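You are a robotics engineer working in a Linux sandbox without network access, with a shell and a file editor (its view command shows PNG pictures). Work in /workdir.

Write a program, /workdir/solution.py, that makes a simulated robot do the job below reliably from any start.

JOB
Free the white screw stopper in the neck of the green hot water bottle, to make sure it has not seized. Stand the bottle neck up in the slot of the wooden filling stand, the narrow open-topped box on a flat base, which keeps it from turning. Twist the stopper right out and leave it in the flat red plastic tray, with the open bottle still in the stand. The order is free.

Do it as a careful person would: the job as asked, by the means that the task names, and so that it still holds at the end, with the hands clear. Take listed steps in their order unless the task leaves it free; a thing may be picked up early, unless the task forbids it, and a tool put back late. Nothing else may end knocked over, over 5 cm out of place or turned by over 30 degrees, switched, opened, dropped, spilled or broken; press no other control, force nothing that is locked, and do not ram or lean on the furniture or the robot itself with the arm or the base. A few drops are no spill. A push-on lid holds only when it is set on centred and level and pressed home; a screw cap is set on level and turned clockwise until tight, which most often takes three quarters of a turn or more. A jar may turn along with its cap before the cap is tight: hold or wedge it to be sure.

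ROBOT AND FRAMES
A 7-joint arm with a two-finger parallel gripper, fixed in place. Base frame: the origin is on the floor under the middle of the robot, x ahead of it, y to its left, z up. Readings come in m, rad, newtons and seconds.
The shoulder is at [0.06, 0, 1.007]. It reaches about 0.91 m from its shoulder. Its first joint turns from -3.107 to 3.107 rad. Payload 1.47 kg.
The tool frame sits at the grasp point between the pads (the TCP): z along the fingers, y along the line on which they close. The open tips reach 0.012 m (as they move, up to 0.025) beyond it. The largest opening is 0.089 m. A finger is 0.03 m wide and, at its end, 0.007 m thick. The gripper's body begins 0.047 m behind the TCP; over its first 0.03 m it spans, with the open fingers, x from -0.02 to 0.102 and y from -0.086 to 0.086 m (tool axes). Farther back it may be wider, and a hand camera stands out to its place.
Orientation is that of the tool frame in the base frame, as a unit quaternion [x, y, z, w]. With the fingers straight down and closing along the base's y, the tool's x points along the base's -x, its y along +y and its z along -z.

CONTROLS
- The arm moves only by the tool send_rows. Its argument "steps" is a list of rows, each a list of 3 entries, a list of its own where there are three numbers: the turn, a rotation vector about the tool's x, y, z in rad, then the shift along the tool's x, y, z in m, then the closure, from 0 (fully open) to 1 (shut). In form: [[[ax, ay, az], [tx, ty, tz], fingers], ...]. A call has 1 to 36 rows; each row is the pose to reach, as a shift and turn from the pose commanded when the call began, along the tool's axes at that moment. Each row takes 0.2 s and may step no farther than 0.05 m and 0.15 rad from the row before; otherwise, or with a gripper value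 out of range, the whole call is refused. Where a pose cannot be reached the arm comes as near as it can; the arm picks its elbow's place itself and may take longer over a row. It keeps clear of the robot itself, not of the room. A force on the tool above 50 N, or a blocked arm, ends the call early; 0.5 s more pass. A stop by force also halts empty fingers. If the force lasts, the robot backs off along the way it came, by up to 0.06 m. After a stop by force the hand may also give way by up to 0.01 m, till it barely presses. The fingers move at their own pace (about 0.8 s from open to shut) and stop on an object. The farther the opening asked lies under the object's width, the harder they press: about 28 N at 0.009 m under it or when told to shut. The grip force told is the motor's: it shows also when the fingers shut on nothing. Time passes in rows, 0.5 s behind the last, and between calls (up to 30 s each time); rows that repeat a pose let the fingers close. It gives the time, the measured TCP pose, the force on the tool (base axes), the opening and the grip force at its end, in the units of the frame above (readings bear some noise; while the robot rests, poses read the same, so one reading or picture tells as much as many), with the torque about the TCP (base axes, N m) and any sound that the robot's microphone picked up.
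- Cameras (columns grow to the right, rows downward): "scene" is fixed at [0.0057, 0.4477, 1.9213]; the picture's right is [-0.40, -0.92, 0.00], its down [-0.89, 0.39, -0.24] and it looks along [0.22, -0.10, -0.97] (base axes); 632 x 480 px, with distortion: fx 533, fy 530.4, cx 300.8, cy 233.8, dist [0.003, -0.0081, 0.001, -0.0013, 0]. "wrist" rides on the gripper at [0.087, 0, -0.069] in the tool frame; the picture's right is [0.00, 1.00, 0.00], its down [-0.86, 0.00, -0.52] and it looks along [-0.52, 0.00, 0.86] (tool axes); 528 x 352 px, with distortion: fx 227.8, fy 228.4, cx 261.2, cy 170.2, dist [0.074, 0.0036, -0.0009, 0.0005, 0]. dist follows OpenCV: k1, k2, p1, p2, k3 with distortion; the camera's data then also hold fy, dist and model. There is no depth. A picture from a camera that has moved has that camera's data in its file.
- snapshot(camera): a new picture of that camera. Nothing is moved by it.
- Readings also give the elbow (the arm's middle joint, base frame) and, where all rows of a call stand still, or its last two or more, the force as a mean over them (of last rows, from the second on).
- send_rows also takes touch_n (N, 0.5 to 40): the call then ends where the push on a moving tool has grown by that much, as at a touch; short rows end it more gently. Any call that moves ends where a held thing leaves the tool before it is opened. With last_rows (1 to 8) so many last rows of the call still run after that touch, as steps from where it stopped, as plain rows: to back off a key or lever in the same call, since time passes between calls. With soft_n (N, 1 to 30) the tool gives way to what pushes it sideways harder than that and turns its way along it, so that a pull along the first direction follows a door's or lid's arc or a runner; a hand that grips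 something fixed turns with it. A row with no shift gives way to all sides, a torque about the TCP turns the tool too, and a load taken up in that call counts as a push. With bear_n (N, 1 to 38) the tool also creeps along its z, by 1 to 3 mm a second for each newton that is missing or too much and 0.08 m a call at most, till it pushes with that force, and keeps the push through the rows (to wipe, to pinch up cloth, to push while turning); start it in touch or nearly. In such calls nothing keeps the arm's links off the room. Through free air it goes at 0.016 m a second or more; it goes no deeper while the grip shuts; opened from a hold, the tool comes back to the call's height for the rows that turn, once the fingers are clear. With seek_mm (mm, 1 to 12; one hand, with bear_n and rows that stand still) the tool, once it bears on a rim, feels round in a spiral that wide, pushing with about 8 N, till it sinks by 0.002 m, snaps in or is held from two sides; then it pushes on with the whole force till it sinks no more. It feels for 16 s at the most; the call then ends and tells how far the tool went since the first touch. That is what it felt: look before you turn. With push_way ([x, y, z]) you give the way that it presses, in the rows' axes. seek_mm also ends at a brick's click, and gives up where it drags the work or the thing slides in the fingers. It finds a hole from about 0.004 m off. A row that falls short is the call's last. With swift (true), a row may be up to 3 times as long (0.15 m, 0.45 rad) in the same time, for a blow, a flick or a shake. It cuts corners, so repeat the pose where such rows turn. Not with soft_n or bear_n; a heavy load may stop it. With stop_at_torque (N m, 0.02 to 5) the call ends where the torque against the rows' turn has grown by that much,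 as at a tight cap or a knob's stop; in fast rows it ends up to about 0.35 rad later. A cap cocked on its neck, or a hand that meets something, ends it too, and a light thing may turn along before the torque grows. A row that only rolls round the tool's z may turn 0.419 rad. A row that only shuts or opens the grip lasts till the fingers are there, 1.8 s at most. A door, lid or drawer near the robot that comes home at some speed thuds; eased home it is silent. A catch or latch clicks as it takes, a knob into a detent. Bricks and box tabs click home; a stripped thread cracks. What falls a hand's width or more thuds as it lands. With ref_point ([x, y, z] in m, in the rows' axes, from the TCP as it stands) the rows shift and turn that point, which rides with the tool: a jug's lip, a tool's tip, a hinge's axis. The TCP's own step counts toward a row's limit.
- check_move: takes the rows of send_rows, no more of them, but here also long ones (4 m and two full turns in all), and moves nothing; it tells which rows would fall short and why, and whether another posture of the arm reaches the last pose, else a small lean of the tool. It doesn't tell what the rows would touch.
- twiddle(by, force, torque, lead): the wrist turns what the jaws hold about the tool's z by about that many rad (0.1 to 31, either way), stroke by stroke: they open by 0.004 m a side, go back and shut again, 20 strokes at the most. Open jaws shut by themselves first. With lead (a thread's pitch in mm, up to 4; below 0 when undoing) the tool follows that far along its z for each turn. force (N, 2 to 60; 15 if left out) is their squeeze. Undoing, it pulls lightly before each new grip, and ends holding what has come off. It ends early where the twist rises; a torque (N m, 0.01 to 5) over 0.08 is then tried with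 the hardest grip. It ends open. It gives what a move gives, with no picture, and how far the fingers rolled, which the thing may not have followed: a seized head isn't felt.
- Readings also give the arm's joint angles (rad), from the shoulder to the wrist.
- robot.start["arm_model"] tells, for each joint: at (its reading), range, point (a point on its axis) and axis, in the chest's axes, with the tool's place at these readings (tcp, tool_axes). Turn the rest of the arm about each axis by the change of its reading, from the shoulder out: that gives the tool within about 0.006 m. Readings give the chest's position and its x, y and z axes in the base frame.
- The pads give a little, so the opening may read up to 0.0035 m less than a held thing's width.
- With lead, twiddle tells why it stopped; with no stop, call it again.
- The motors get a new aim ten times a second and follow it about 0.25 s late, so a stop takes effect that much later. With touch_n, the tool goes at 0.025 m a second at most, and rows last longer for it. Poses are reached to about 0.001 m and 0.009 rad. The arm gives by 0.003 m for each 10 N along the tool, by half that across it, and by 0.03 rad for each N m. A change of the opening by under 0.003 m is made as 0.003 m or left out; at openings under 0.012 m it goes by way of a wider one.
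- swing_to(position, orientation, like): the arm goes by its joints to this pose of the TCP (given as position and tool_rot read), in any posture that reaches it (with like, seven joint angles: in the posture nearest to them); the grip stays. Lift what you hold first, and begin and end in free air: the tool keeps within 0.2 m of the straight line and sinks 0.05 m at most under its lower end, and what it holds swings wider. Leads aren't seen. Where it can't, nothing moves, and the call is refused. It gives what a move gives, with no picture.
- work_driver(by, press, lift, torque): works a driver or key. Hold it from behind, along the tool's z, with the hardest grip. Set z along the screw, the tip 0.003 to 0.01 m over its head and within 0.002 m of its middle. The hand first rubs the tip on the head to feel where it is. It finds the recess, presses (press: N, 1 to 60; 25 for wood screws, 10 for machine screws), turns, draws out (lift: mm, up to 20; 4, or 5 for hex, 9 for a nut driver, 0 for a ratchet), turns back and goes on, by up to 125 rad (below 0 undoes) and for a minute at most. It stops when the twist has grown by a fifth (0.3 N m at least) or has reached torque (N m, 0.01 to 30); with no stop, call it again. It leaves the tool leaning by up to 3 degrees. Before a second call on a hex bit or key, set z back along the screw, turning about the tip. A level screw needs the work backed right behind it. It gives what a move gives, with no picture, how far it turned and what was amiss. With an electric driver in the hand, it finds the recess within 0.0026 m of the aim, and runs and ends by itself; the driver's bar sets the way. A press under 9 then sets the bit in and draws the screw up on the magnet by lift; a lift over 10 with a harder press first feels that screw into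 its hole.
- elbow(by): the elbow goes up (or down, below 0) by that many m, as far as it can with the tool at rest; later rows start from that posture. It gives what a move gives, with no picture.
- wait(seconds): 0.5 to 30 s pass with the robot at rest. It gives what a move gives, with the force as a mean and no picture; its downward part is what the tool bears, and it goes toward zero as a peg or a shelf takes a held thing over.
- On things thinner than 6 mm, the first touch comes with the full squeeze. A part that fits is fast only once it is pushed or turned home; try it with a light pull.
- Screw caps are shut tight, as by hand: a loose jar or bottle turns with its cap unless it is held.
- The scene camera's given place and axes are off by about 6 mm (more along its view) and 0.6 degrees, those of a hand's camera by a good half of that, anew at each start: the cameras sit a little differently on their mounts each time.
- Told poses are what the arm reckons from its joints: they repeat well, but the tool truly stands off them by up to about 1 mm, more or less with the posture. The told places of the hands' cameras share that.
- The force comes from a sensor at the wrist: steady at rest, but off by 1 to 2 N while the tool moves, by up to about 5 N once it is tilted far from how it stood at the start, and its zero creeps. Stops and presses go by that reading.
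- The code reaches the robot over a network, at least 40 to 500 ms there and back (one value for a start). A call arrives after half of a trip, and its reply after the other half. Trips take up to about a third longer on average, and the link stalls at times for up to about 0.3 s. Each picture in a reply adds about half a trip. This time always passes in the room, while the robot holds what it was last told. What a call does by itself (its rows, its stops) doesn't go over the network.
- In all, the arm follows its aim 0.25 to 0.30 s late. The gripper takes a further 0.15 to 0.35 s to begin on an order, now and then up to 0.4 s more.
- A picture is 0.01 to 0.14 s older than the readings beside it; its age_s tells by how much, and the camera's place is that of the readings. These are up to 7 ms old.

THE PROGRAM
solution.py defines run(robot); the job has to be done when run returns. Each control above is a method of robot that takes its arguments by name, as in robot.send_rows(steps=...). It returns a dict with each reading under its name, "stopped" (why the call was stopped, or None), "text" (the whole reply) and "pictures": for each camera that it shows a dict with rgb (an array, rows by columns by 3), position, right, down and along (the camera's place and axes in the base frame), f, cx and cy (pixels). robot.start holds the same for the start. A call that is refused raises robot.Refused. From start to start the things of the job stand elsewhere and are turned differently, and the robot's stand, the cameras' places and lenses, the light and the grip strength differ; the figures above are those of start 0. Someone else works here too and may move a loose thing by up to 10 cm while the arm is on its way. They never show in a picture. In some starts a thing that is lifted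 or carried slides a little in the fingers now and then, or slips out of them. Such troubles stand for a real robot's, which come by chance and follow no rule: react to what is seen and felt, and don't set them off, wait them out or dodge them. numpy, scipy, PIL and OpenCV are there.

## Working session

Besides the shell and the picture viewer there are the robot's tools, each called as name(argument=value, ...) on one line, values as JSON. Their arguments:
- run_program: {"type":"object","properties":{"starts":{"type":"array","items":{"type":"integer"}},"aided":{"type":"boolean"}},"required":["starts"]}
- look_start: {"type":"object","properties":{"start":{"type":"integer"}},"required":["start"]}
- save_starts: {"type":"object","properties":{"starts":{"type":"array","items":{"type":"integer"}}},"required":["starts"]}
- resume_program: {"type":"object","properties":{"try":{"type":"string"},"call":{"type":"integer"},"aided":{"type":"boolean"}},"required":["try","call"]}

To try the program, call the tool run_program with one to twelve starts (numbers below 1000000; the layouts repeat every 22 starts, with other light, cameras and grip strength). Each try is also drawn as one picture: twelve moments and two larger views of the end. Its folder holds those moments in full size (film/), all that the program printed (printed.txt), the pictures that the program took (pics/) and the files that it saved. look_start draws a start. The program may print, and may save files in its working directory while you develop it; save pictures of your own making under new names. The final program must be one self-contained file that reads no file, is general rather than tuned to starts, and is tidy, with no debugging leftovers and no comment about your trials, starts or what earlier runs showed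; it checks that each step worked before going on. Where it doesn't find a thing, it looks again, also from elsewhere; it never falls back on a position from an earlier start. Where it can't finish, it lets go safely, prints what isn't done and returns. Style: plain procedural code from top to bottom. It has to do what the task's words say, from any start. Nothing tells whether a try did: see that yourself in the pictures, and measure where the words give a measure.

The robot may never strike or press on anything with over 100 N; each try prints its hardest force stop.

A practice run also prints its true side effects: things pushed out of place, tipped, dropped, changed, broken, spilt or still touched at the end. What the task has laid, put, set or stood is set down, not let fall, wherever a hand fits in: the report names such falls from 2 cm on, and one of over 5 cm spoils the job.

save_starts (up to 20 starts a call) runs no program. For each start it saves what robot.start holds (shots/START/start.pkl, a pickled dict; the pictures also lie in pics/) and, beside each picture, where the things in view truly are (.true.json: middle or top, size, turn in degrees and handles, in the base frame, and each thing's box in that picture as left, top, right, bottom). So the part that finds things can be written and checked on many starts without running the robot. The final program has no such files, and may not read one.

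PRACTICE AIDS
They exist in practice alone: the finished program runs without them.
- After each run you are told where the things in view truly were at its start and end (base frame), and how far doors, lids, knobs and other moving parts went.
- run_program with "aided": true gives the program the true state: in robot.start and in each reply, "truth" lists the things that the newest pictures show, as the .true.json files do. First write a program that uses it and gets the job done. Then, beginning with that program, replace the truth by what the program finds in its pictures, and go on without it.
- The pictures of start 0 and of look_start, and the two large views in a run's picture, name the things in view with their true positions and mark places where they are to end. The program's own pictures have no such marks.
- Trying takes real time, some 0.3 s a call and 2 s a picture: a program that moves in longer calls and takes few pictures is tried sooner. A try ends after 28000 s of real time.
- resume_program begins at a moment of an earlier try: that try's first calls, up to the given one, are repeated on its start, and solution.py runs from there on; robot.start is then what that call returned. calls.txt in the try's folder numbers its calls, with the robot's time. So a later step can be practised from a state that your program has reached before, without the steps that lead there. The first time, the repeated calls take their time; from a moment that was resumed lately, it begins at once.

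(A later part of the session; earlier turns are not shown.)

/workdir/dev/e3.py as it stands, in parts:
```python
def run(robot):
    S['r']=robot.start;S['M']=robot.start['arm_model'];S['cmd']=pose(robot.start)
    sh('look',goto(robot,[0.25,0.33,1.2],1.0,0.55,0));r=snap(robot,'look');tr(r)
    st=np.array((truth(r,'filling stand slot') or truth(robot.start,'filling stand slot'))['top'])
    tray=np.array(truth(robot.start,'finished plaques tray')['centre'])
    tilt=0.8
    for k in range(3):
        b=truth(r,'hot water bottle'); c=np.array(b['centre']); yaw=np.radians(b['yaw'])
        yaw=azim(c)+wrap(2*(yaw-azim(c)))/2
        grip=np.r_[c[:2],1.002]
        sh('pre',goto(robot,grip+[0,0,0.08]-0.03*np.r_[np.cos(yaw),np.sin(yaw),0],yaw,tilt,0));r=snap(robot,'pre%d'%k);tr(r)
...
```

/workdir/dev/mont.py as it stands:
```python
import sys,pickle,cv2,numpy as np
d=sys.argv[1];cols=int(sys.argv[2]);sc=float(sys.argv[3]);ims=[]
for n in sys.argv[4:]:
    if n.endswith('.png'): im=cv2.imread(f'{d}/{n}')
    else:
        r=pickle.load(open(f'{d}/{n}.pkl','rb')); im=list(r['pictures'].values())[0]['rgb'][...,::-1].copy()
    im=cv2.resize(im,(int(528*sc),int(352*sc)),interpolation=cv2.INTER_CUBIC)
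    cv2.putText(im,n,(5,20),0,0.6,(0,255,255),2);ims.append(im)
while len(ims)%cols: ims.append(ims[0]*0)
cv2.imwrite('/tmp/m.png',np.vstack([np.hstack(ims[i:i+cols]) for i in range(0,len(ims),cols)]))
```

run_program(starts=[0], aided=true)

```text
start 0: the program ran to its end; ended at 122 s after 52 calls; force stops 0; side effects: none; picture: runs/004_start0/film.png
truly, at the start (base frame, m): hot water bottle middle [0.082, 0.564, 0.878], turned -88.0 degrees; filling stand slot top [0.368, 0.368, 0.738], turned -45.0 degrees; hot water bottle stopper middle [0.082, 0.564, 1.011], turned -88.0 degrees; finished plaques tray middle [0.574, 0.212, 0.73], turned -45.0 degrees
truly, at the end (base frame, m): hot water bottle middle [0.367, 0.369, 0.896], turned -42.0 degrees; hot water bottle stopper middle [0.575, 0.211, 0.753], turned 135.0 degrees; finished plaques tray middle [0.574, 0.212, 0.73], turned -45.0 degrees; letter block middle [0.617, 0.089, 0.74], turned -26.0 degrees; pop-up box lid middle [0.799, 0.333, 0.845], turned to 0.2 degrees (shut 0.0, open 100.0); stacking ring middle [0.566, 0.41, 0.729], turned -45.0 degrees; pop-up box middle [0.799, 0.333, 0.785], turned -60.0 degrees; filling stand middle [0.368, 0.368, 0.794], turned -45.0 degrees; pop-up box crank middle [0.864, 0.267, 0.795], turned to 0.5 degrees (shut 0.0, open 360.0); stacking ring middle [0.474, 0.502, 0.729], turned -45.0 degrees
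truly, parts that move: pop-up box lid turns from 0 (shut) to 100 (open) degrees: 0.2 at the start, 0.2 to 0.2 on the way, 0.2 at the end; pop-up box crank turns from 0 (shut) to 360 (open) degrees: 0.5 at the start, 0.5 to 0.5 on the way, 0.5 at the end
 36.0, 0), ('es tray', [0.574, 0.212, 0.73], -45.0, 0), ('g stand', [0.368, 0.368, 0.794], -45.0, 0)]
tray 108.9 [0.5739, 0.2117, 1.1001] F [-0.1, 0.3, -0.1] T [-0.05, -0.02, 0.01] w 0.0059 26.8 q [ 0.54  0.3  -0.19  1.27  0.05  1.57  1.14] None []
       [(' bottle', [0.367, 0.369, 0.896], -42.0, 0), ('stopper', [0.574, 0.211, 1.068], 135.0, 0), ('es tray', [0.574, 0.212, 0.73], -45.0, 0), ('g stand', [0.368, 0.368, 0.794], -45.0, 0)]
       [(' bottle', [0.367, 0.369, 0.896], -42.0, 0), ('stopper', [0.574, 0.211, 1.068], 135.0, 0), ('es tray', [0.574, 0.212, 0.73], -45.0, 0), ('g stand', [0.368, 0.368, 0.794], -45.0, 0)]
tray 112.5 [0.5751, 0.2114, 0.831] F [0.6, -0.2, -0.1] T [0.03, 0.08, 0.01] w 0.0059 26.9 q [ 0.52  0.45 -0.15  1.86  0.08  0.84  1.12] None []
       [(' bottle', [0.367, 0.369, 0.896], -42.0, 0), ('stopper', [0.576, 0.211, 0.799], 135.0, 0), ('es tray', [0.574, 0.212, 0.73], -45.0, 0), ('g stand', [0.368, 0.368, 0.794], -45.0, 0)]
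       [(' bottle', [0.367, 0.369, 0.896], -42.0, 0), ('stopper', [0.575, 0.211, 0.798], 135.0, 0), ('es tray', [0.574, 0.212, 0.73], -45.0, 0), ('g stand', [0.368, 0.368, 0.794], -45.0, 0)]
set 116.7 [0.5742, 0.2116, 0.7853] F [0.0, -0.1, 0.3] T [0.04, 0.0, 0.01] w 0.0059 27.2 q [ 0.52  0.53 -0.14  1.88  0.1   0.74  1.11] stopped in row 14: the force on the tool changed by as much as was asked; the commanded pose now lies on the row's line, as far along as the tool got ["stopped in row 14: the force on the tool changed by as much as was asked; the commanded pose now lies on the row's line, as far along as the tool got"]
       [(' bottle', [0.367, 0.369, 0.896], -42.0, 0), ('stopper', [0.575, 0.211, 0.753], 135.0, 0), ('es tray', [0.574, 0.212, 0.73], -45.0, 0), ('g stand', [0.368, 0.368, 0.794], -45.0, 0)]
       [(' bottle', [0.367, 0.369, 0.896], -42.0, 0), ('stopper', [0.575, 0.211, 0.753], 135.0, 0), ('es tray', [0.574, 0.212, 0.73], -45.0, 0), ('g stand', [0.368, 0.368, 0.794], -45.0, 0)]
end 121.2 [0.5741, 0.2114, 0.9357] F [0.1, 0.3, 0.0] T [-0.04, 0.01, 0.01] w 0.036 0.1 q [ 0.53  0.31 -0.16  1.73  0.05  1.1   1.14] None []
       [(' bottle', [0.367, 0.369, 0.896], -42.0, 0), ('stopper', [0.575, 0.211, 0.753], 135.0, 0), ('es tray', [0.574, 0.212, 0.73], -45.0, 0), ('g stand', [0.368, 0.368, 0.794], -45.0, 0)]
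       [(' bottle', [0.367, 0.369, 0.896], -42.0, 0), ('stopper', [0.575, 0.211, 0.753], 135.0, 0), ('es tray', [0.574, 0.212, 0.73], -45.0, 0), ('g stand', [0.368, 0.368, 0.794], -45.0, 0)]
```

```bash
cd /workdir; cat > dev/log.py <<'E'
import sys,re
out=[]
for l in open(sys.argv[1]+'/printed.txt'):
    l=l.rstrip()
    if l.startswith('   '):
        try: v=eval(l)
        except Exception: out.append(l);continue
        s=' '.join(f"{n.strip()[0].upper()}{[int(round(x*1000)) for x in c]}y{y:.0f}t{t}" for n,c,y,t in v if n in(' bottle','stopper')).replace(', ',',')
        if '||' not in out[-1]: out[-1]+=' || '+s
    else:
        l=re.sub(r' q \[[^\]]*\]','',l).replace(' None []','').replace(', ',',');out.append(l[:125])
a=int(sys.argv[2]) if len(sys.argv)>2 else 0;b=int(sys.argv[3]) if len(sys.argv)>3 else None
print('\n'.join(out[a:b]))
E
python3 dev/log.py runs/004_start0; python3 dev/mont.py runs/004_start0 3 0.9 look pre0 at shut over up tab out tray2
```

```text
look 5.4 [0.2497,0.3297,1.2] F [-0.1,0.6,-1.0] T [0.0,-0.05,-0.02] w 0.0887 0.1 || B[82,564,878]y-88t0 S[82,564,1011]y-88t0
pre 9.0 [0.083,0.534,1.0819] F [0.2,0.2,-0.5] T [0.04,0.02,0.02] w 0.0887 0.0 || B[82,564,878]y-88t0 S[82,564,1011]y-88t0
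at 11.8 [0.0827,0.5637,1.0018] F [0.3,0.3,-0.7] T [0.05,0.04,0.05] w 0.0887 0.0 || B[82,564,878]y-88t0 S[82,564,1011]y-88t0
shut 14.8 [0.0825,0.5635,1.002] F [0.36,0.48,-0.24] T [0.05,0.02,0.07] w 0.0552 27.7 || B[82,564,878]y-88t0 S[83,564,1011]y-88t0
lift 18.0 [0.0826,0.5642,1.022] F [0.31,0.5,-3.82] T [0.04,0.05,0.05] w 0.0552 27.3 || B[82,565,898]y-88t0 S[83,565,1031]y-88t0
lift 21.1 [0.0825,0.5635,1.0619] F [0.74,0.78,-3.71] T [0.0,0.08,0.07] w 0.0552 27.3 || B[82,565,938]y-88t0 S[83,565,1071]y-88t0
mid 25.3 [0.1396,0.5245,1.167] F [0.85,0.5,-3.02] T [-0.04,0.11,0.1] w 0.0552 28.2 || B[138,525,1043]y-45t0 S[139,525,1176]y-45t0
over 32.0 [0.3681,0.3677,1.1671] F [0.81,0.51,-2.42] T [-0.11,0.03,0.11] w 0.0552 27.5 || B[367,368,1043]y-45t0 S[367,368,1176]y-45t0
in 40.4 [0.3685,0.3672,1.0204] F [0.9,0.7,-2.1] T [-0.06,0.08,0.13] w 0.0552 27.5 stopped in row 16: the force on the tool ch || B[367,368,896]y-45t0 S[368,368,1029]y-45t0
open 43.1 [0.3685,0.3672,1.0203] F [0.98,0.47,-0.42] T [-0.05,0.1,0.11] w 0.0887 0.0 || B[366,368,896]y-45t0 S[366,368,1029]y-45t0
up 44.9 [0.3678,0.3675,1.12] F [0.9,0.5,-0.1] T [-0.02,0.08,0.08] w 0.0887 0.1 || B[366,368,896]y-45t0 S[366,368,1029]y-45t0
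tab 53.0 [0.3654,0.3686,1.1079] F [-0.2,-0.3,-0.6] T [0.04,-0.04,0.0] w 0.017 0.0 || B[366,368,896]y-45t0 S[366,368,1029]y-45t0
down 56.4 [0.3655,0.3684,1.0613] F [0.2,0.3,0.0] T [-0.05,0.03,0.0] w 0.017 0.1 || B[366,368,896]y-45t0 S[366,368,1029]y-45t0
shut 58.7 [0.3655,0.3684,1.0614] F [0.29,0.21,-0.02] T [-0.05,0.04,0.05] w 0.0059 27.2 || B[366,368,896]y-45t0 S[366,368,1029]y-45t0
turn 61.3 [0.3656,0.3685,1.0616] F [0.4,1.26,0.26] T [-0.04,0.04,-0.26] w 0.0059 27.3 || B[367,368,896]y-41t0 S[367,368,1029]y-29t0
turn 68.9 [0.3659,0.3678,1.0644] F [1.34,-0.25,-0.19] T [-0.05,0.05,0.01] w 0.0059 26.6 || B[366,367,896]y-42t0 S[365,367,1032]y-143t0
pull 71.3 [0.3658,0.3685,1.0726] F [0.23,0.03,-3.41] T [-0.02,0.03,0.0] w 0.0059 27.1 || B[365,368,904]y-43t0 S[365,368,1040]y-143t0
down 82.3 [0.3658,0.3684,1.0655] F [0.5,0.1,-0.1] T [-0.02,0.06,0.01] w 0.0167 0.1 || B[366,369,896]y-43t0 S[366,369,1032]y-143t0
shut 84.5 [0.3656,0.3685,1.0641] F [0.26,0.31,-0.04] T [-0.08,0.05,0.0] w 0.0059 27.2 || B[366,369,896]y-43t0 S[366,369,1032]y-143t0
turn 87.1 [0.3657,0.3684,1.0643] F [0.67,-0.14,-0.09] T [0.02,0.11,-0.01] w 0.0059 27.2 || B[366,369,896]y-43t0 S[366,369,1032]y-126t0
turn 92.7 [0.3658,0.3686,1.0661] F [0.64,-0.01,-0.51] T [0.0,0.05,0.0] w 0.0059 26.7 || B[366,369,896]y-42t0 S[366,368,1034]y36t0
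pull 95.1 [0.3655,0.3682,1.0745] F [0.59,0.32,-0.82] T [-0.07,0.08,0.0] w 0.0059 27.3 || B[367,369,896]y-42t0 S[365,368,1042]y36t0
out 98.5 [0.3653,0.3682,1.1558] F [0.0,0.1,-0.3] T [-0.02,0.0,0.0] w 0.0059 27.3 || B[367,369,896]y-42t0 S[365,368,1124]y36t0
tray 108.9 [0.5739,0.2117,1.1001] F [-0.1,0.3,-0.1] T [-0.05,-0.02,0.01] w 0.0059 26.8 || B[367,369,896]y-42t0 S[574,211,1068]y135t0
tray 112.5 [0.5751,0.2114,0.831] F [0.6,-0.2,-0.1] T [0.03,0.08,0.01] w 0.0059 26.9 || B[367,369,896]y-42t0 S[576,211,799]y135t0
set 116.7 [0.5742,0.2116,0.7853] F [0.0,-0.1,0.3] T [0.04,0.0,0.01] w 0.0059 27.2 stopped in row 14: the force on the tool ch || B[367,369,896]y-42t0 S[575,211,753]y135t0
end 121.2 [0.5741,0.2114,0.9357] F [0.1,0.3,0.0] T [-0.04,0.01,0.01] w 0.036 0.1 || B[367,369,896]y-42t0 S[575,211,753]y135t0
```

View /tmp/m.png

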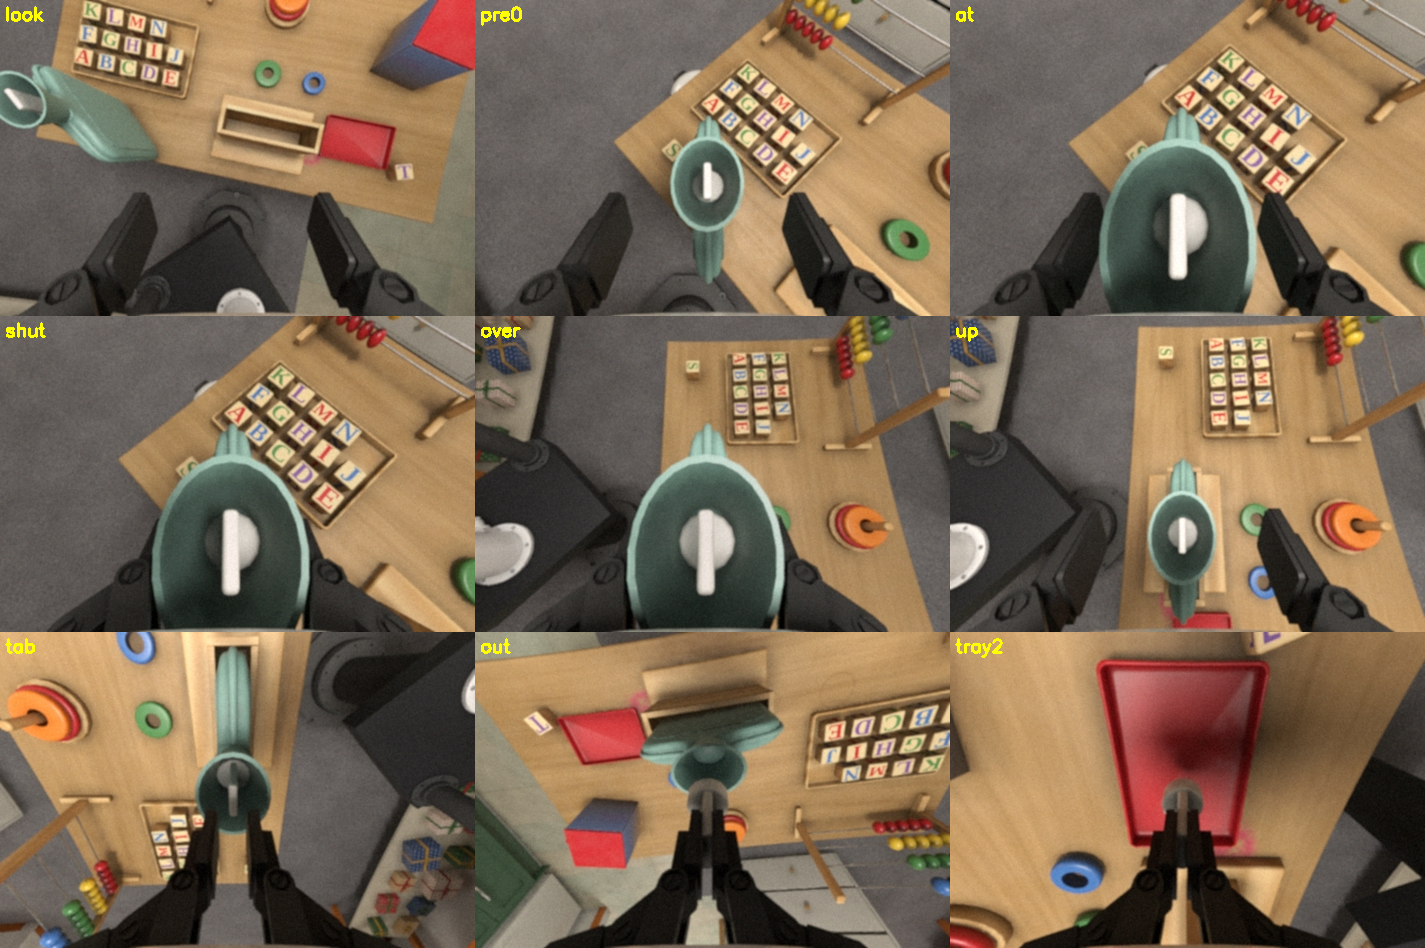

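```bash
cd /workdir; cat >> dev/common.py <<'E'
import builtins
def print(*a):
    with open('log.txt','a') as f: builtins.print(*a,file=f)
E
sed -i "s#/printed.txt#/log.txt#" dev/log.py
sed -i "s#sh('look',goto(robot,\[0.25,0.33,1.2\],1.0,0.55,0));r=snap(robot,'look');tr(r)#sh('look',goto(robot,[0.2,0.33,1.27],1.0,0.7,0));snap(robot,'looks','scene');r=snap(robot,'look');tr(r)#" dev/e3.py
cat dev/common.py dev/e3.py > solution.py
```

```text
(no output)
```

run_program(starts=[1,2,3,4,5,6,7,8,9,10,11,16], aided=true)

```text
start 1: the program ran to its end; ended at 112 s after 53 calls; force stops 0; side effects: none; picture: runs/005_start1/film.png
truly, at the start (base frame, m): hot water bottle middle [0.158, 0.587, 0.878], turned 137.0 degrees; filling stand slot top [0.403, 0.403, 0.738], turned -45.0 degrees; hot water bottle stopper middle [0.158, 0.587, 1.011], turned 137.0 degrees; finished plaques tray middle [0.609, 0.247, 0.73], turned -45.0 degrees
truly, at the end (base frame, m): hot water bottle middle [0.402, 0.403, 0.896], turned 138.0 degrees; hot water bottle stopper middle [0.609, 0.248, 0.753], turned -45.0 degrees; finished plaques tray middle [0.609, 0.247, 0.73], turned -45.0 degrees; letter block middle [0.652, 0.125, 0.74], turned -26.0 degrees; pop-up box lid middle [0.834, 0.368, 0.845], turned to 0.2 degrees (shut 0.0, open 100.0); stacking ring middle [0.601, 0.446, 0.729], turned -45.0 degrees; pop-up box middle [0.834, 0.368, 0.785], turned -60.0 degrees; filling stand middle [0.403, 0.403, 0.794], turned -45.0 degrees; stacking ring middle [0.509, 0.538, 0.729], turned -45.0 degrees
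truly, parts that move: pop-up box lid turns from 0 (shut) to 100 (open) degrees: 0.2 at the start, 0.2 to 0.2 on the way, 0.2 at the end

start 2: the program ran to its end; ended at 126 s after 53 calls; force stops 0; side effects: none; picture: runs/005_start2/film.png
truly, at the start (base frame, m): hot water bottle middle [0.16, 0.62, 0.878], turned 121.0 degrees; filling stand slot top [0.368, 0.439, 0.738], turned -45.0 degrees; hot water bottle stopper middle [0.16, 0.62, 1.011], turned 121.0 degrees; finished plaques tray middle [0.573, 0.282, 0.73], turned -45.0 degrees
truly, at the end (base frame, m): hot water bottle middle [0.364, 0.439, 0.896], turned 136.0 degrees; hot water bottle stopper middle [0.571, 0.285, 0.753], turned -45.0 degrees; finished plaques tray middle [0.574, 0.282, 0.73], turned -45.0 degrees; letter block middle [0.617, 0.16, 0.74], turned -26.0 degrees; pop-up box lid middle [0.799, 0.403, 0.845], turned to 0.2 degrees (shut 0.0, open 100.0); stacking ring middle [0.565, 0.481, 0.729], turned -45.0 degrees; filling stand middle [0.368, 0.439, 0.794], turned -45.0 degrees; pop-up box middle [0.799, 0.403, 0.785], turned -60.0 degrees; stacking ring middle [0.474, 0.573, 0.729], turned -45.0 degrees
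truly, parts that move: pop-up box lid turns from 0 (shut) to 100 (open) degrees: 0.2 at the start, 0.2 to 0.2 on the way, 0.2 at the end

start 3: the program ran to its end; ended at 116 s after 53 calls; force stops 0; side effects: none; picture: runs/005_start3/film.png
truly, at the start (base frame, m): hot water bottle middle [0.127, 0.559, 0.878], turned 168.0 degrees; filling stand slot top [0.368, 0.439, 0.738], turned -45.0 degrees; hot water bottle stopper middle [0.127, 0.559, 1.011], turned 168.0 degrees; finished plaques tray middle [0.573, 0.282, 0.73], turned -45.0 degrees
truly, at the end (base frame, m): hot water bottle middle [0.368, 0.438, 0.896], turned 138.0 degrees; hot water bottle stopper middle [0.572, 0.284, 0.753], turned -45.0 degrees; finished plaques tray middle [0.574, 0.283, 0.73], turned -45.0 degrees; letter block middle [0.617, 0.16, 0.74], turned -26.0 degrees; pop-up box lid middle [0.799, 0.403, 0.845], turned to 0.2 degrees (shut 0.0, open 100.0); stacking ring middle [0.565, 0.481, 0.729], turned -45.0 degrees; filling stand middle [0.368, 0.439, 0.794], turned -45.0 degrees; pop-up box middle [0.799, 0.403, 0.785], turned -60.0 degrees; pop-up box crank middle [0.864, 0.338, 0.795], turned to 0.5 degrees (shut 0.0, open 360.0); stacking ring middle [0.474, 0.573, 0.729], turned -45.0 degrees
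truly, parts that move: pop-up box lid turns from 0 (shut) to 100 (open) degrees: 0.2 at the start, 0.2 to 0.2 on the way, 0.2 at the end; pop-up box crank turns from 0 (shut) to 360 (open) degrees: 0.5 at the start, 0.5 to 0.5 on the way, 0.5 at the end

start 4: the program ran to its end; ended at 73 s after 41 calls; force stops 0; side effects: none; picture: runs/005_start4/film.png
truly, at the start (base frame, m): hot water bottle middle [0.084, 0.606, 0.878], turned 113.0 degrees; filling stand slot top [0.297, 0.439, 0.738], turned -45.0 degrees; hot water bottle stopper middle [0.084, 0.606, 1.011], turned 113.0 degrees; finished plaques tray middle [0.503, 0.282, 0.73], turned -45.0 degrees
truly, at the end (base frame, m): hot water bottle middle [0.297, 0.437, 0.896], turned 138.0 degrees; hot water bottle stopper middle [0.297, 0.437, 1.031], turned -1.0 degrees; finished plaques tray middle [0.503, 0.282, 0.73], turned -45.0 degrees; letter block middle [0.546, 0.16, 0.74], turned -26.0 degrees; pop-up box lid middle [0.728, 0.403, 0.845], turned to 0.2 degrees (shut 0.0, open 100.0); stacking ring middle [0.495, 0.481, 0.729], turned -45.0 degrees; pop-up box middle [0.728, 0.403, 0.785], turned -60.0 degrees; filling stand middle [0.297, 0.439, 0.794], turned -45.0 degrees; pop-up box crank middle [0.794, 0.338, 0.795], turned to 0.5 degrees (shut 0.0, open 360.0); stacking ring middle [0.403, 0.573, 0.729], turned -45.0 degrees; stacking ring middle [0.544, 0.7, 0.765], turned -45.0 degrees
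truly, parts that move: pop-up box lid turns from 0 (shut) to 100 (open) degrees: 0.2 at the start, 0.2 to 0.2 on the way, 0.2 at the end; pop-up box crank turns from 0 (shut) to 360 (open) degrees: 0.5 at the start, 0.5 to 0.5 on the way, 0.5 at the end

start 5: the program ran to its end; ended at 99 s after 53 calls; force stops 0; side effects: none; picture: runs/005_start5/film.png
truly, at the start (base frame, m): hot water bottle middle [0.172, 0.465, 0.878], turned 90.0 degrees; filling stand slot top [0.403, 0.333, 0.738], turned -45.0 degrees; hot water bottle stopper middle [0.172, 0.465, 1.011], turned 90.0 degrees; finished plaques tray middle [0.609, 0.176, 0.73], turned -45.0 degrees; filling stand middle [0.403, 0.333, 0.794], turned -45.0 degrees
truly, at the end (base frame, m): hot water bottle middle [0.399, 0.33, 0.896], turned 135.0 degrees; hot water bottle stopper middle [0.608, 0.178, 0.753], turned -45.0 degrees; finished plaques tray middle [0.609, 0.176, 0.73], turned -45.0 degrees; letter block middle [0.652, 0.054, 0.74], turned -26.0 degrees; pop-up box lid middle [0.834, 0.297, 0.845], turned to 0.2 degrees (shut 0.0, open 100.0); stacking ring middle [0.601, 0.375, 0.729], turned -45.0 degrees; pop-up box middle [0.834, 0.297, 0.785], turned -60.0 degrees; filling stand middle [0.403, 0.332, 0.794], turned -45.0 degrees; pop-up box crank middle [0.9, 0.232, 0.795], turned to 0.5 degrees (shut 0.0, open 360.0); stacking ring middle [0.509, 0.467, 0.729], turned -45.0 degrees
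truly, parts that move: pop-up box lid turns from 0 (shut) to 100 (open) degrees: 0.2 at the start, 0.2 to 0.2 on the way, 0.2 at the end; pop-up box crank turns from 0 (shut) to 360 (open) degrees: 0.5 at the start, 0.5 to 0.5 on the way, 0.5 at the end

start 6: the program ran to its end; ended at 116 s after 53 calls; force stops 0; side effects: none; picture: runs/005_start6/film.png
truly, at the start (base frame, m): hot water bottle middle [0.05, 0.605, 0.878], turned -76.0 degrees; filling stand slot top [0.297, 0.439, 0.738], turned -45.0 degrees; hot water bottle stopper middle [0.05, 0.605, 1.011], turned -76.0 degrees; finished plaques tray middle [0.503, 0.282, 0.73], turned -45.0 degrees
truly, at the end (base frame, m): hot water bottle middle [0.298, 0.442, 0.896], turned -44.0 degrees; hot water bottle stopper middle [0.501, 0.283, 0.753], turned 135.0 degrees; finished plaques tray middle [0.503, 0.282, 0.73], turned -45.0 degrees; letter block middle [0.546, 0.16, 0.74], turned -26.0 degrees; pop-up box lid middle [0.728, 0.403, 0.845], turned to 0.2 degrees (shut 0.0, open 100.0); stacking ring middle [0.495, 0.481, 0.729], turned -45.0 degrees; pop-up box middle [0.728, 0.403, 0.785], turned -60.0 degrees; filling stand middle [0.297, 0.439, 0.794], turned -45.0 degrees; stacking ring middle [0.403, 0.573, 0.729], turned -45.0 degrees
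truly, parts that move: pop-up box lid turns from 0 (shut) to 100 (open) degrees: 0.2 at the start, 0.2 to 0.2 on the way, 0.2 at the end

start 7: the program ran to its end; ended at 119 s after 53 calls; force stops 0; side effects: none; picture: runs/005_start7/film.png
truly, at the start (base frame, m): hot water bottle middle [0.174, 0.543, 0.878], turned 87.0 degrees; filling stand slot top [0.438, 0.368, 0.738], turned -45.0 degrees; hot water bottle stopper middle [0.174, 0.543, 1.011], turned 87.0 degrees; finished plaques tray middle [0.644, 0.212, 0.73], turned -45.0 degrees
truly, at the end (base frame, m): hot water bottle middle [0.437, 0.369, 0.896], turned 138.0 degrees; hot water bottle stopper middle [0.644, 0.211, 0.753], turned -45.0 degrees; finished plaques tray middle [0.644, 0.212, 0.73], turned -45.0 degrees; letter block middle [0.687, 0.089, 0.74], turned -26.0 degrees; pop-up box lid middle [0.87, 0.333, 0.845], turned to 0.2 degrees (shut 0.0, open 100.0); stacking ring middle [0.636, 0.41, 0.729], turned -45.0 degrees; filling stand middle [0.438, 0.368, 0.794], turned -45.0 degrees; pop-up box middle [0.87, 0.333, 0.785], turned -60.0 degrees; stacking ring middle [0.544, 0.502, 0.729], turned -45.0 degrees
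truly, parts that move: pop-up box lid turns from 0 (shut) to 100 (open) degrees: 0.2 at the start, 0.2 to 0.2 on the way, 0.2 at the end

start 8: the program ran to its end; ended at 103 s after 53 calls; force stops 0; side effects: none; picture: runs/005_start8/film.png
truly, at the start (base frame, m): hot water bottle middle [0.174, 0.53, 0.878], turned -45.0 degrees; filling stand slot top [0.438, 0.368, 0.738], turned -45.0 degrees; hot water bottle stopper middle [0.174, 0.53, 1.011], turned -45.0 degrees; finished plaques tray middle [0.644, 0.212, 0.73], turned -45.0 degrees
truly, at the end (base frame, m): hot water bottle middle [0.438, 0.365, 0.896], turned -43.0 degrees; hot water bottle stopper middle [0.647, 0.209, 0.753], turned 135.0 degrees; finished plaques tray middle [0.644, 0.212, 0.73], turned -45.0 degrees; letter block middle [0.687, 0.089, 0.74], turned -26.0 degrees; pop-up box lid middle [0.87, 0.333, 0.845], turned to 0.2 degrees (shut 0.0, open 100.0); stacking ring middle [0.636, 0.41, 0.729], turned -45.0 degrees; pop-up box middle [0.87, 0.333, 0.785], turned -60.0 degrees; filling stand middle [0.438, 0.368, 0.794], turned -45.0 degrees; stacking ring middle [0.544, 0.502, 0.729], turned -45.0 degrees
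truly, parts that move: pop-up box lid turns from 0 (shut) to 100 (open) degrees: 0.2 at the start, 0.2 to 0.2 on the way, 0.2 at the end

start 9: the program ran to its end; ended at 106 s after 52 calls; force stops 0; side effects: none; picture: runs/005_start9/film.png
truly, at the start (base frame, m): hot water bottle middle [0.218, 0.467, 0.878], turned -66.0 degrees; filling stand slot top [0.474, 0.333, 0.738], turned -45.0 degrees; hot water bottle stopper middle [0.218, 0.467, 1.011], turned -66.0 degrees; finished plaques tray middle [0.68, 0.176, 0.73], turned -45.0 degrees
truly, at the end (base frame, m): hot water bottle middle [0.471, 0.329, 0.896], turned -44.0 degrees; hot water bottle stopper middle [0.678, 0.173, 0.753], turned 158.0 degrees; finished plaques tray middle [0.68, 0.176, 0.73], turned -45.0 degrees; letter block middle [0.723, 0.054, 0.74], turned -26.0 degrees; pop-up box lid middle [0.905, 0.297, 0.845], turned to 0.2 degrees (shut 0.0, open 100.0); stacking ring middle [0.672, 0.375, 0.729], turned -45.0 degrees; pop-up box middle [0.905, 0.297, 0.785], turned -60.0 degrees; filling stand middle [0.474, 0.333, 0.794], turned -45.0 degrees; stacking ring middle [0.58, 0.467, 0.729], turned -45.0 degrees
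truly, parts that move: pop-up box lid turns from 0 (shut) to 100 (open) degrees: 0.2 at the start, 0.2 to 0.2 on the way, 0.2 at the end

start 10: the program ran to its end; ended at 112 s after 53 calls; force stops 0; side effects: none; picture: runs/005_start10/film.png
truly, at the start (base frame, m): hot water bottle middle [0.131, 0.605, 0.878], turned -79.0 degrees; filling stand slot top [0.368, 0.439, 0.738], turned -45.0 degrees; hot water bottle stopper middle [0.131, 0.605, 1.011], turned -79.0 degrees; finished plaques tray middle [0.573, 0.282, 0.73], turned -45.0 degrees
truly, at the end (base frame, m): hot water bottle middle [0.37, 0.441, 0.896], turned -43.0 degrees; hot water bottle stopper middle [0.571, 0.285, 0.753], turned 135.0 degrees; finished plaques tray middle [0.574, 0.282, 0.73], turned -45.0 degrees; letter block middle [0.617, 0.16, 0.74], turned -26.0 degrees; pop-up box lid middle [0.799, 0.403, 0.845], turned to 0.2 degrees (shut 0.0, open 100.0); stacking ring middle [0.565, 0.481, 0.729], turned -45.0 degrees; pop-up box middle [0.799, 0.403, 0.785], turned -60.0 degrees; filling stand middle [0.368, 0.439, 0.794], turned -45.0 degrees; pop-up box crank middle [0.864, 0.338, 0.795], turned to 0.5 degrees (shut 0.0, open 360.0); stacking ring middle [0.474, 0.573, 0.729], turned -45.0 degrees
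truly, parts that move: pop-up box lid turns from 0 (shut) to 100 (open) degrees: 0.2 at the start, 0.2 to 0.2 on the way, 0.2 at the end; pop-up box crank turns from 0 (shut) to 360 (open) degrees: 0.5 at the start, 0.5 to 0.5 on the way, 0.5 at the end

start 11: the program ran to its end; ended at 103 s after 53 calls; force stops 0; side effects: none; picture: runs/005_start11/film.png
truly, at the start (base frame, m): hot water bottle middle [0.129, 0.605, 0.878], turned -32.0 degrees; filling stand slot top [0.368, 0.439, 0.738], turned -45.0 degrees; hot water bottle stopper middle [0.129, 0.605, 1.011], turned -32.0 degrees; finished plaques tray middle [0.573, 0.282, 0.73], turned -45.0 degrees
truly, at the end (base frame, m): hot water bottle middle [0.369, 0.438, 0.896], turned -42.0 degrees; hot water bottle stopper middle [0.572, 0.284, 0.753], turned 135.0 degrees; finished plaques tray middle [0.574, 0.282, 0.73], turned -45.0 degrees; letter block middle [0.617, 0.16, 0.74], turned -26.0 degrees; pop-up box lid middle [0.799, 0.403, 0.845], turned to 0.2 degrees (shut 0.0, open 100.0); stacking ring middle [0.565, 0.481, 0.729], turned -45.0 degrees; pop-up box middle [0.799, 0.403, 0.785], turned -60.0 degrees; filling stand middle [0.368, 0.439, 0.794], turned -45.0 degrees; pop-up box crank middle [0.864, 0.338, 0.795], turned to 0.5 degrees (shut 0.0, open 360.0); stacking ring middle [0.474, 0.573, 0.729], turned -45.0 degrees
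truly, parts that move: pop-up box lid turns from 0 (shut) to 100 (open) degrees: 0.2 at the start, 0.2 to 0.2 on the way, 0.2 at the end; pop-up box crank turns from 0 (shut) to 360 (open) degrees: 0.5 at the start, 0.5 to 0.5 on the way, 0.5 at the end

start 16: the program ran to its end; ended at 99 s after 52 calls; force stops 0; side effects: hottie/cap was dropped, not set down; hot water bottle stopper was let fall 21 cm into its place; picture: runs/005_start16/film.png
truly, at the start (base frame, m): hot water bottle middle [0.05, 0.656, 0.878], turned -55.0 degrees; filling stand slot top [0.332, 0.474, 0.738], turned -45.0 degrees; hot water bottle stopper middle [0.05, 0.656, 1.011], turned -55.0 degrees; finished plaques tray middle [0.538, 0.318, 0.73], turned -45.0 degrees
truly, at the end (base frame, m): hot water bottle middle [0.334, 0.471, 0.896], turned -42.0 degrees; hot water bottle stopper middle [0.473, 0.392, 0.751], turned -60.0 degrees; finished plaques tray middle [0.539, 0.317, 0.73], turned -45.0 degrees; filling stand middle [0.332, 0.474, 0.794], turned -45.0 degrees; stacking ring middle [0.53, 0.516, 0.729], turned -45.0 degrees; pop-up box lid middle [0.763, 0.439, 0.845], turned to 0.2 degrees (shut 0.0, open 100.0); stacking ring middle [0.438, 0.608, 0.729], turned -45.0 degrees; pop-up box middle [0.764, 0.439, 0.785], turned -60.0 degrees; pop-up box crank middle [0.829, 0.373, 0.795], turned to 0.5 degrees (shut 0.0, open 360.0)
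truly, parts that move: pop-up box lid turns from 0 (shut) to 100 (open) degrees: 0.2 at the start, 0.2 to 0.2 on the way, 0.2 at the end; pop-up box crank turns from 0 (shut) to 360 (open) degrees: 0.5 at the start, 0.5 to 0.5 on the way, 0.5 at the end
```

```bash
cd /workdir; python3 dev/log.py runs/005_start4 11 19; echo; python3 dev/log.py runs/005_start16 13; grep -h -o "stopped.*left.*\|stopped.*leav.*\|sound.*" runs/005*/log.txt | cut -c1-400 | head -5; for s in 1 2 3 4 5 6 7 8 9 10 11 16; do echo $s $(ls runs/005_start$s/pre*.pkl | wc -l) $(python3 dev/log.py runs/005_start$s | grep "^over"); done
```

```text
tab 37.6 [0.2989,0.4406,1.107] F [-0.4,0.3,0.3] T [-0.02,-0.04,0.0] w 0.0167 0.1 || B[295,437,896]y135t0 S[295,437,1029]y135t0
down 39.8 [0.2993,0.4413,1.0811] F [-0.3,-0.1,0.3] T [-0.01,-0.01,0.0] w 0.0167 0.0 stopped in row 4: the force on the tool c || B[295,437,896]y135t0 S[296,438,1029]y135t0
shut 41.8 [0.2993,0.4413,1.0811] F [-0.15,0.1,0.08] T [0.02,-0.03,0.01] w 0.0059 26.4 || B[297,439,896]y135t1 S[299,441,1029]y135t1
turn 44.0 [0.2996,0.4408,1.0813] F [-0.08,-1.36,0.2] T [-0.03,0.02,-0.27] w 0.0059 27.2 || B[298,439,896]y138t1 S[299,440,1029]y152t1
turn 50.2 [0.2997,0.4408,1.085] F [0.0,-0.5,2.3] T [-0.02,-0.05,-0.01] w 0.0 22.9 stopped in row 29: the held thing left the  || B[297,437,896]y138t0 S[297,437,1031]y-1t0
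pull 52.3 [0.2996,0.4409,1.0927] F [-0.26,0.22,-0.13] T [-0.02,-0.03,-0.01] w 0.0 23.0 || B[297,437,896]y138t0 S[297,437,1031]y-1t0
out 54.8 [0.3001,0.4407,1.1749] F [-0.2,0.3,0.1] T [-0.03,-0.02,-0.01] w 0.0 22.5 || B[297,437,896]y138t0 S[297,437,1031]y-1t0
tray 62.7 [0.5029,0.2825,1.0999] F [-0.3,-0.3,0.1] T [0.05,-0.04,0.0] w 0.0 23.1 || B[297,437,896]y138t0 S[297,437,1031]y-1t0

shut 52.6 [0.3343,0.4691,1.0614] F [0.09,0.14,0.12] T [-0.04,0.0,0.01] w 0.006 27.2 || B[334,470,896]y-44t0 S[334,469,1029]y-44t0
turn 54.9 [0.3344,0.4692,1.0617] F [0.45,0.92,-0.04] T [0.03,0.02,-0.22] w 0.006 27.3 || B[335,470,896]y-42t0 S[334,470,1029]y-28t0
turn 62.7 [0.3341,0.4695,1.0646] F [0.26,0.89,-0.69] T [0.07,-0.09,0.02] w 0.006 27.1 || B[334,470,896]y-42t0 S[334,470,1032]y-124t0
pull 64.8 [0.3344,0.4693,1.073] F [0.11,0.09,-3.11] T [-0.01,-0.01,0.0] w 0.006 27.2 || B[334,470,904]y-42t0 S[334,469,1041]y-124t0
down 73.8 [0.3342,0.4689,1.0646] F [-0.2,0.2,0.0] T [0.0,0.01,0.0] w 0.0168 0.0 || B[333,471,896]y-42t0 S[333,471,1032]y-124t0
shut 75.7 [0.334,0.469,1.0648] F [-0.58,0.51,0.09] T [0.0,0.03,0.01] w 0.006 27.4 || B[334,471,896]y-42t0 S[334,470,1032]y-124t0
turn 78.0 [0.3342,0.4692,1.0648] F [-0.4,0.38,0.01] T [-0.04,-0.06,0.0] w 0.006 27.3 || B[334,471,896]y-42t0 S[334,471,1032]y-107t0
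turn 83.5 [0.3339,0.4697,1.0672] F [-0.07,0.67,-0.26] T [0.0,0.05,0.01] w 0.006 26.7 || B[333,470,896]y-42t0 S[333,469,1035]y63t1
pull 85.6 [0.3345,0.4694,1.0754] F [-0.02,0.04,-0.31] T [-0.01,0.01,0.0] w 0.006 26.9 || B[334,471,896]y-42t0 S[333,469,1043]y63t1
out 88.4 [0.3346,0.4692,1.157] F [0.0,0.1,-0.4] T [-0.02,0.0,0.01] w 0.006 26.8 || B[334,471,896]y-42t0 S[333,468,1125]y63t1
tray 90.3 [0.3906,0.427,1.1407] F [0.2,0.0,-0.5] T [-0.01,0.03,0.0] w 0.006 27.4 None ['out of reach,approached as far as the || B[334,471,896]y-42t0 S[390,426,1108]y83t1
tray 92.3 [0.4435,0.387,1.0272] F [0.1,0.1,0.0] T [-0.02,0.02,0.01] w 0.006 26.6 None ['out of reach,approached as far as the || B[334,471,896]y-42t0 S[443,386,995]y83t1
set 95.0 [0.4509,0.3797,1.0009] F [0.2,0.1,-0.2] T [-0.03,0.02,0.01] w 0.006 27.7 None ['out of reach,approached as far as th || B[334,471,896]y-42t0 S[450,379,969]y82t1
end 98.4 [0.4484,0.3797,1.0314] F [0.1,0.0,-0.1] T [0.0,0.01,0.01] w 0.036 0.0 None ['out of reach,approached as far as the a || B[334,471,896]y-42t0 S[473,392,751]y-60t48
stopped in row 29: the held thing left the tool; the commanded pose is now the measured one ['stopped in row 29: the held thing left the tool; the commanded pose is now the measured one']
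1 1 over 29.6 [0.4032,0.4028,1.167] F [-0.17,0.08,-2.96] T [-0.04,-0.04,0.01] w 0.055 27.6 || B[403,403,1043]y136t0 S[403,403,1176]y136t0
2 1 over 32.4 [0.368,0.4392,1.1668] F [-0.27,0.22,-2.83] T [-0.04,-0.04,0.0] w 0.0556 27.0 || B[368,439,1043]y135t0 S[368,440,1176]y135t0
3 1 over 31.2 [0.3682,0.4394,1.1668] F [-0.84,0.41,-1.56] T [-0.16,-0.21,-0.05] w 0.0501 27.3 || B[363,444,1042]y133t3 S[359,449,1175]y133t3
4 1 over 25.1 [0.2974,0.4392,1.167] F [-0.26,0.07,-2.83] T [0.0,-0.05,-0.03] w 0.0568 26.4 || B[297,436,1043]y137t1 S[298,438,1176]y137t1
5 1 over 25.2 [0.403,0.3329,1.1671] F [0.06,0.13,-3.36] T [0.01,0.03,0.02] w 0.0548 27.6 || B[402,333,1043]y135t0 S[403,333,1176]y135t0
6 1 over 29.8 [0.2971,0.439,1.1666] F [-0.07,0.1,-3.01] T [-0.04,-0.02,0.0] w 0.0556 27.5 || B[298,440,1042]y-45t0 S[297,439,1175]y-45t0
7 1 over 31.7 [0.4385,0.3682,1.1667] F [0.06,-0.03,-3.19] T [0.0,-0.01,-0.02] w 0.0553 27.1 || B[438,368,1043]y135t0 S[438,368,1176]y135t0
8 1 over 27.1 [0.4387,0.3673,1.1669] F [-0.05,-0.02,-3.29] T [0.04,0.02,-0.02] w 0.0547 27.6 || B[438,368,1043]y-45t0 S[438,368,1176]y-45t0
9 1 over 26.9 [0.4745,0.3332,1.1671] F [0.0,1.47,-0.65] T [-0.34,-0.19,0.1] w 0.0551 27.6 || B[474,332,1042]y-45t1 S[475,333,1175]y-45t1
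10 1 over 29.2 [0.368,0.439,1.1671] F [-0.4,0.07,-3.32] T [-0.05,0.01,0.0] w 0.0552 27.1 || B[368,439,1043]y-46t0 S[368,439,1176]y-46t0
11 1 over 26.7 [0.3684,0.4393,1.1666] F [-0.13,0.11,-3.49] T [0.05,0.02,0.07] w 0.056 27.7 || B[369,438,1043]y-45t0 S[369,439,1176]y-45t0
16 1 over 28.9 [0.3322,0.4744,1.1669] F [0.39,-0.82,-2.42] T [-0.02,-0.08,0.01] w 0.0564 27.1 || B[334,472,1043]y-45t1 S[333,474,1176]y-45t1
```

```bash
cd /workdir; for s in 3 4 16 9; do echo == $s; python3 dev/log.py runs/005_start$s 1 12 | cut -c1-190; done; python3 dev/mont.py runs 4 0.7 005_start{1,3,4,5,6,9,11,16}/look 005_start{3,4,6,9}/pre0
```

```text
== 3
pre 10.8 [0.1564,0.5528,1.0818] F [-0.2,-0.1,1.7] T [-0.02,-0.19,-0.02] w 0.0888 0.1 || B[127,559,878]y168t0 S[127,559,1011]y168t0
at 13.4 [0.1269,0.559,1.0023] F [-0.2,0.4,1.8] T [-0.06,-0.21,0.02] w 0.0888 0.1 || B[127,559,878]y168t0 S[127,559,1011]y168t0
shut 16.4 [0.1263,0.5588,1.002] F [-0.28,0.06,1.79] T [-0.04,-0.06,0.02] w 0.0563 27.1 || B[127,559,878]y168t0 S[127,559,1011]y168t0
lift 19.3 [0.1269,0.5591,1.0219] F [0.01,-0.14,-1.37] T [-0.04,-0.18,0.0] w 0.058 27.7 || B[125,559,892]y167t0 S[126,559,1025]y167t0
lift 22.2 [0.1272,0.5588,1.0616] F [-0.17,-0.03,-1.31] T [-0.01,-0.21,-0.04] w 0.058 27.5 || B[126,559,931]y167t0 S[126,559,1065]y167t0
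mid 25.7 [0.1754,0.535,1.1671] F [-0.82,0.27,-1.64] T [-0.14,-0.23,-0.07] w 0.0535 27.2 || B[172,538,1040]y134t2 S[170,540,1173]y134t2
over 31.2 [0.3682,0.4394,1.1668] F [-0.84,0.41,-1.56] T [-0.16,-0.21,-0.05] w 0.0501 27.3 || B[363,444,1042]y133t3 S[359,449,1175]y133t3
in 39.1 [0.3686,0.4379,1.0241] F [-0.5,0.0,-0.2] T [-0.15,-0.29,-0.08] w 0.0501 27.3 stopped in row 16: the force on the tool || B[363,443,900]y133t3 S[359,447,1033]y133t3
open 41.6 [0.368,0.4389,1.0244] F [-0.72,0.28,1.22] T [-0.17,-0.22,-0.04] w 0.0888 0.2 || B[369,439,896]y134t0 S[369,439,1029]y134t0
up 43.3 [0.3675,0.439,1.1245] F [-0.8,0.4,1.4] T [-0.14,-0.19,-0.04] w 0.0888 0.0 || B[369,439,896]y134t0 S[369,439,1029]y134t0
tab 51.3 [0.3687,0.4402,1.1077] F [0.0,0.1,0.2] T [0.0,-0.01,0.0] w 0.0168 0.1 || B[369,439,896]y134t0 S[369,439,1029]y134t0
== 4
pre 8.6 [0.0957,0.5783,1.0822] F [0.1,0.0,0.4] T [-0.02,-0.01,0.0] w 0.0889 0.1 || B[84,606,878]y113t0 S[84,606,1011]y113t0
at 10.5 [0.0844,0.6065,1.0026] F [0.1,0.2,0.1] T [-0.02,0.01,0.01] w 0.0889 0.0 || B[84,606,878]y113t0 S[84,606,1011]y113t0
shut 12.4 [0.0844,0.6067,1.0021] F [-0.19,0.51,0.16] T [0.07,-0.05,0.02] w 0.0561 27.5 || B[84,606,878]y114t0 S[85,606,1011]y114t0
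lift 14.7 [0.085,0.606,1.0225] F [-0.02,-0.16,-2.73] T [0.01,-0.02,-0.02] w 0.0568 26.9 || B[84,604,899]y114t1 S[85,605,1032]y114t1
lift 17.0 [0.0842,0.6059,1.0621] F [0.0,0.16,-3.13] T [0.02,0.01,0.0] w 0.0568 26.6 || B[84,603,939]y115t1 S[84,605,1072]y115t1
mid 20.2 [0.1269,0.5725,1.1674] F [0.0,-0.09,-2.92] T [0.02,-0.01,-0.02] w 0.0568 26.9 || B[127,569,1044]y136t1 S[128,572,1177]y136t1
over 25.1 [0.2974,0.4392,1.167] F [-0.26,0.07,-2.83] T [0.0,-0.05,-0.03] w 0.0568 26.4 || B[297,436,1043]y137t1 S[298,438,1176]y137t1
in 27.0 [0.2966,0.4391,1.1498] F [0.0,0.1,-3.1] T [0.03,0.02,0.01] w 0.0568 26.5 stopped in row 3: the force on the tool chan || B[296,436,1026]y137t1 S[297,438,1159]y137t1
open 28.9 [0.2973,0.4387,1.1502] F [0.71,-0.61,-0.12] T [0.01,-0.01,-0.03] w 0.0889 0.0 || B[297,435,1025]y137t1 S[299,437,1159]y137t1
up 30.3 [0.2974,0.4382,1.2497] F [0.0,0.3,0.4] T [-0.04,-0.02,-0.01] w 0.0889 0.0 || B[295,436,896]y135t0 S[294,436,1029]y135t0
tab 37.6 [0.2989,0.4406,1.107] F [-0.4,0.3,0.3] T [-0.02,-0.04,0.0] w 0.0167 0.1 || B[295,437,896]y135t0 S[295,437,1029]y135t0
== 16
pre 9.5 [0.0667,0.6315,1.0815] F [0.6,-1.3,0.4] T [0.05,-0.04,0.02] w 0.0888 0.1 || B[50,656,878]y-55t0 S[50,656,1011]y-55t0
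at 11.7 [0.0492,0.6559,1.0014] F [0.2,-1.2,0.5] T [0.02,-0.1,0.0] w 0.0888 0.1 || B[50,656,878]y-55t0 S[50,656,1011]y-55t0
shut 14.4 [0.0494,0.6564,1.0016] F [0.04,-1.07,0.36] T [0.16,-0.02,-0.02] w 0.056 27.1 || B[50,656,878]y-55t0 S[50,656,1011]y-55t0
lift 17.0 [0.05,0.6558,1.0216] F [0.23,-1.1,-2.82] T [0.05,-0.07,0.0] w 0.0564 26.8 || B[51,654,898]y-55t1 S[51,655,1031]y-55t1
lift 19.6 [0.0497,0.656,1.0614] F [0.14,-1.15,-2.73] T [0.05,-0.07,0.0] w 0.0564 26.7 || B[51,654,938]y-54t1 S[50,655,1071]y-54t1
mid 22.9 [0.1066,0.6199,1.1667] F [0.29,-0.81,-2.56] T [0.01,-0.06,0.01] w 0.0564 27.1 || B[108,617,1043]y-45t1 S[107,619,1176]y-45t1
over 28.9 [0.3322,0.4744,1.1669] F [0.39,-0.82,-2.42] T [-0.02,-0.08,0.01] w 0.0564 27.1 || B[334,472,1043]y-45t1 S[333,474,1176]y-45t1
in 36.4 [0.332,0.4744,1.0208] F [0.7,-0.9,-2.1] T [0.01,-0.09,0.01] w 0.0564 27.1 stopped in row 16: the force on the tool ch || B[333,472,897]y-44t1 S[333,473,1030]y-44t1
open 38.6 [0.3324,0.474,1.0212] F [1.13,-1.57,0.64] T [0.0,-0.06,0.03] w 0.0888 0.1 || B[334,471,897]y-44t0 S[333,472,1030]y-44t0
up 40.1 [0.3323,0.4733,1.1202] F [0.6,-0.8,0.3] T [0.0,-0.04,0.02] w 0.0888 0.0 || B[334,470,896]y-44t0 S[334,470,1029]y-44t0
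tab 47.7 [0.334,0.4696,1.1083] F [-0.3,0.4,-0.1] T [-0.05,-0.04,0.0] w 0.0172 0.0 || B[334,470,896]y-44t0 S[334,470,1029]y-44t0
== 9
pre 8.7 [0.2299,0.4398,1.0824] F [0.4,1.9,1.9] T [-0.39,-0.03,0.12] w 0.0889 0.1 || B[218,467,878]y-66t0 S[218,467,1011]y-66t0
at 10.9 [0.2184,0.4669,1.0021] F [0.3,1.6,1.8] T [-0.35,-0.05,0.1] w 0.0889 0.1 || B[218,467,878]y-66t0 S[218,467,1011]y-66t0
shut 13.0 [0.2183,0.4668,1.002] F [0.27,1.71,1.7] T [-0.31,-0.05,0.1] w 0.0551 27.4 || B[218,467,878]y-66t0 S[218,467,1011]y-66t0
lift 15.6 [0.2179,0.4668,1.0219] F [0.34,1.59,-1.79] T [-0.26,-0.02,0.09] w 0.0551 27.6 || B[217,467,898]y-66t0 S[217,467,1031]y-66t0
lift 18.2 [0.2177,0.4674,1.0618] F [0.23,1.54,-1.27] T [-0.34,-0.05,0.09] w 0.0551 27.7 || B[217,467,938]y-66t0 S[217,467,1071]y-66t0
mid 21.5 [0.2689,0.4405,1.1666] F [-0.2,1.34,-0.77] T [-0.3,-0.19,0.09] w 0.0551 27.2 || B[268,440,1042]y-45t0 S[268,441,1175]y-45t0
over 26.9 [0.4745,0.3332,1.1671] F [0.0,1.47,-0.65] T [-0.34,-0.19,0.1] w 0.0551 27.6 || B[474,332,1042]y-45t1 S[475,333,1175]y-45t1
in 34.2 [0.4744,0.3334,1.0224] F [-0.3,2.0,0.4] T [-0.32,-0.3,0.13] w 0.0556 27.2 stopped in row 16: the force on the tool ch || B[472,332,897]y-45t1 S[474,332,1030]y-45t1
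open 36.4 [0.4742,0.3333,1.0223] F [-0.14,1.56,1.85] T [-0.34,-0.19,0.12] w 0.0889 0.0 || B[470,330,896]y-45t0 S[470,330,1029]y-45t0
up 38.1 [0.4744,0.3336,1.1227] F [0.0,1.6,2.1] T [-0.32,-0.16,0.12] w 0.0889 0.0 || B[470,330,896]y-45t0 S[470,330,1029]y-45t0
tab 45.7 [0.4701,0.3299,1.1078] F [0.3,0.2,0.5] T [-0.02,0.03,0.0] w 0.0172 0.1 || B[470,330,896]y-45t0 S[470,330,1029]y-45t0
```

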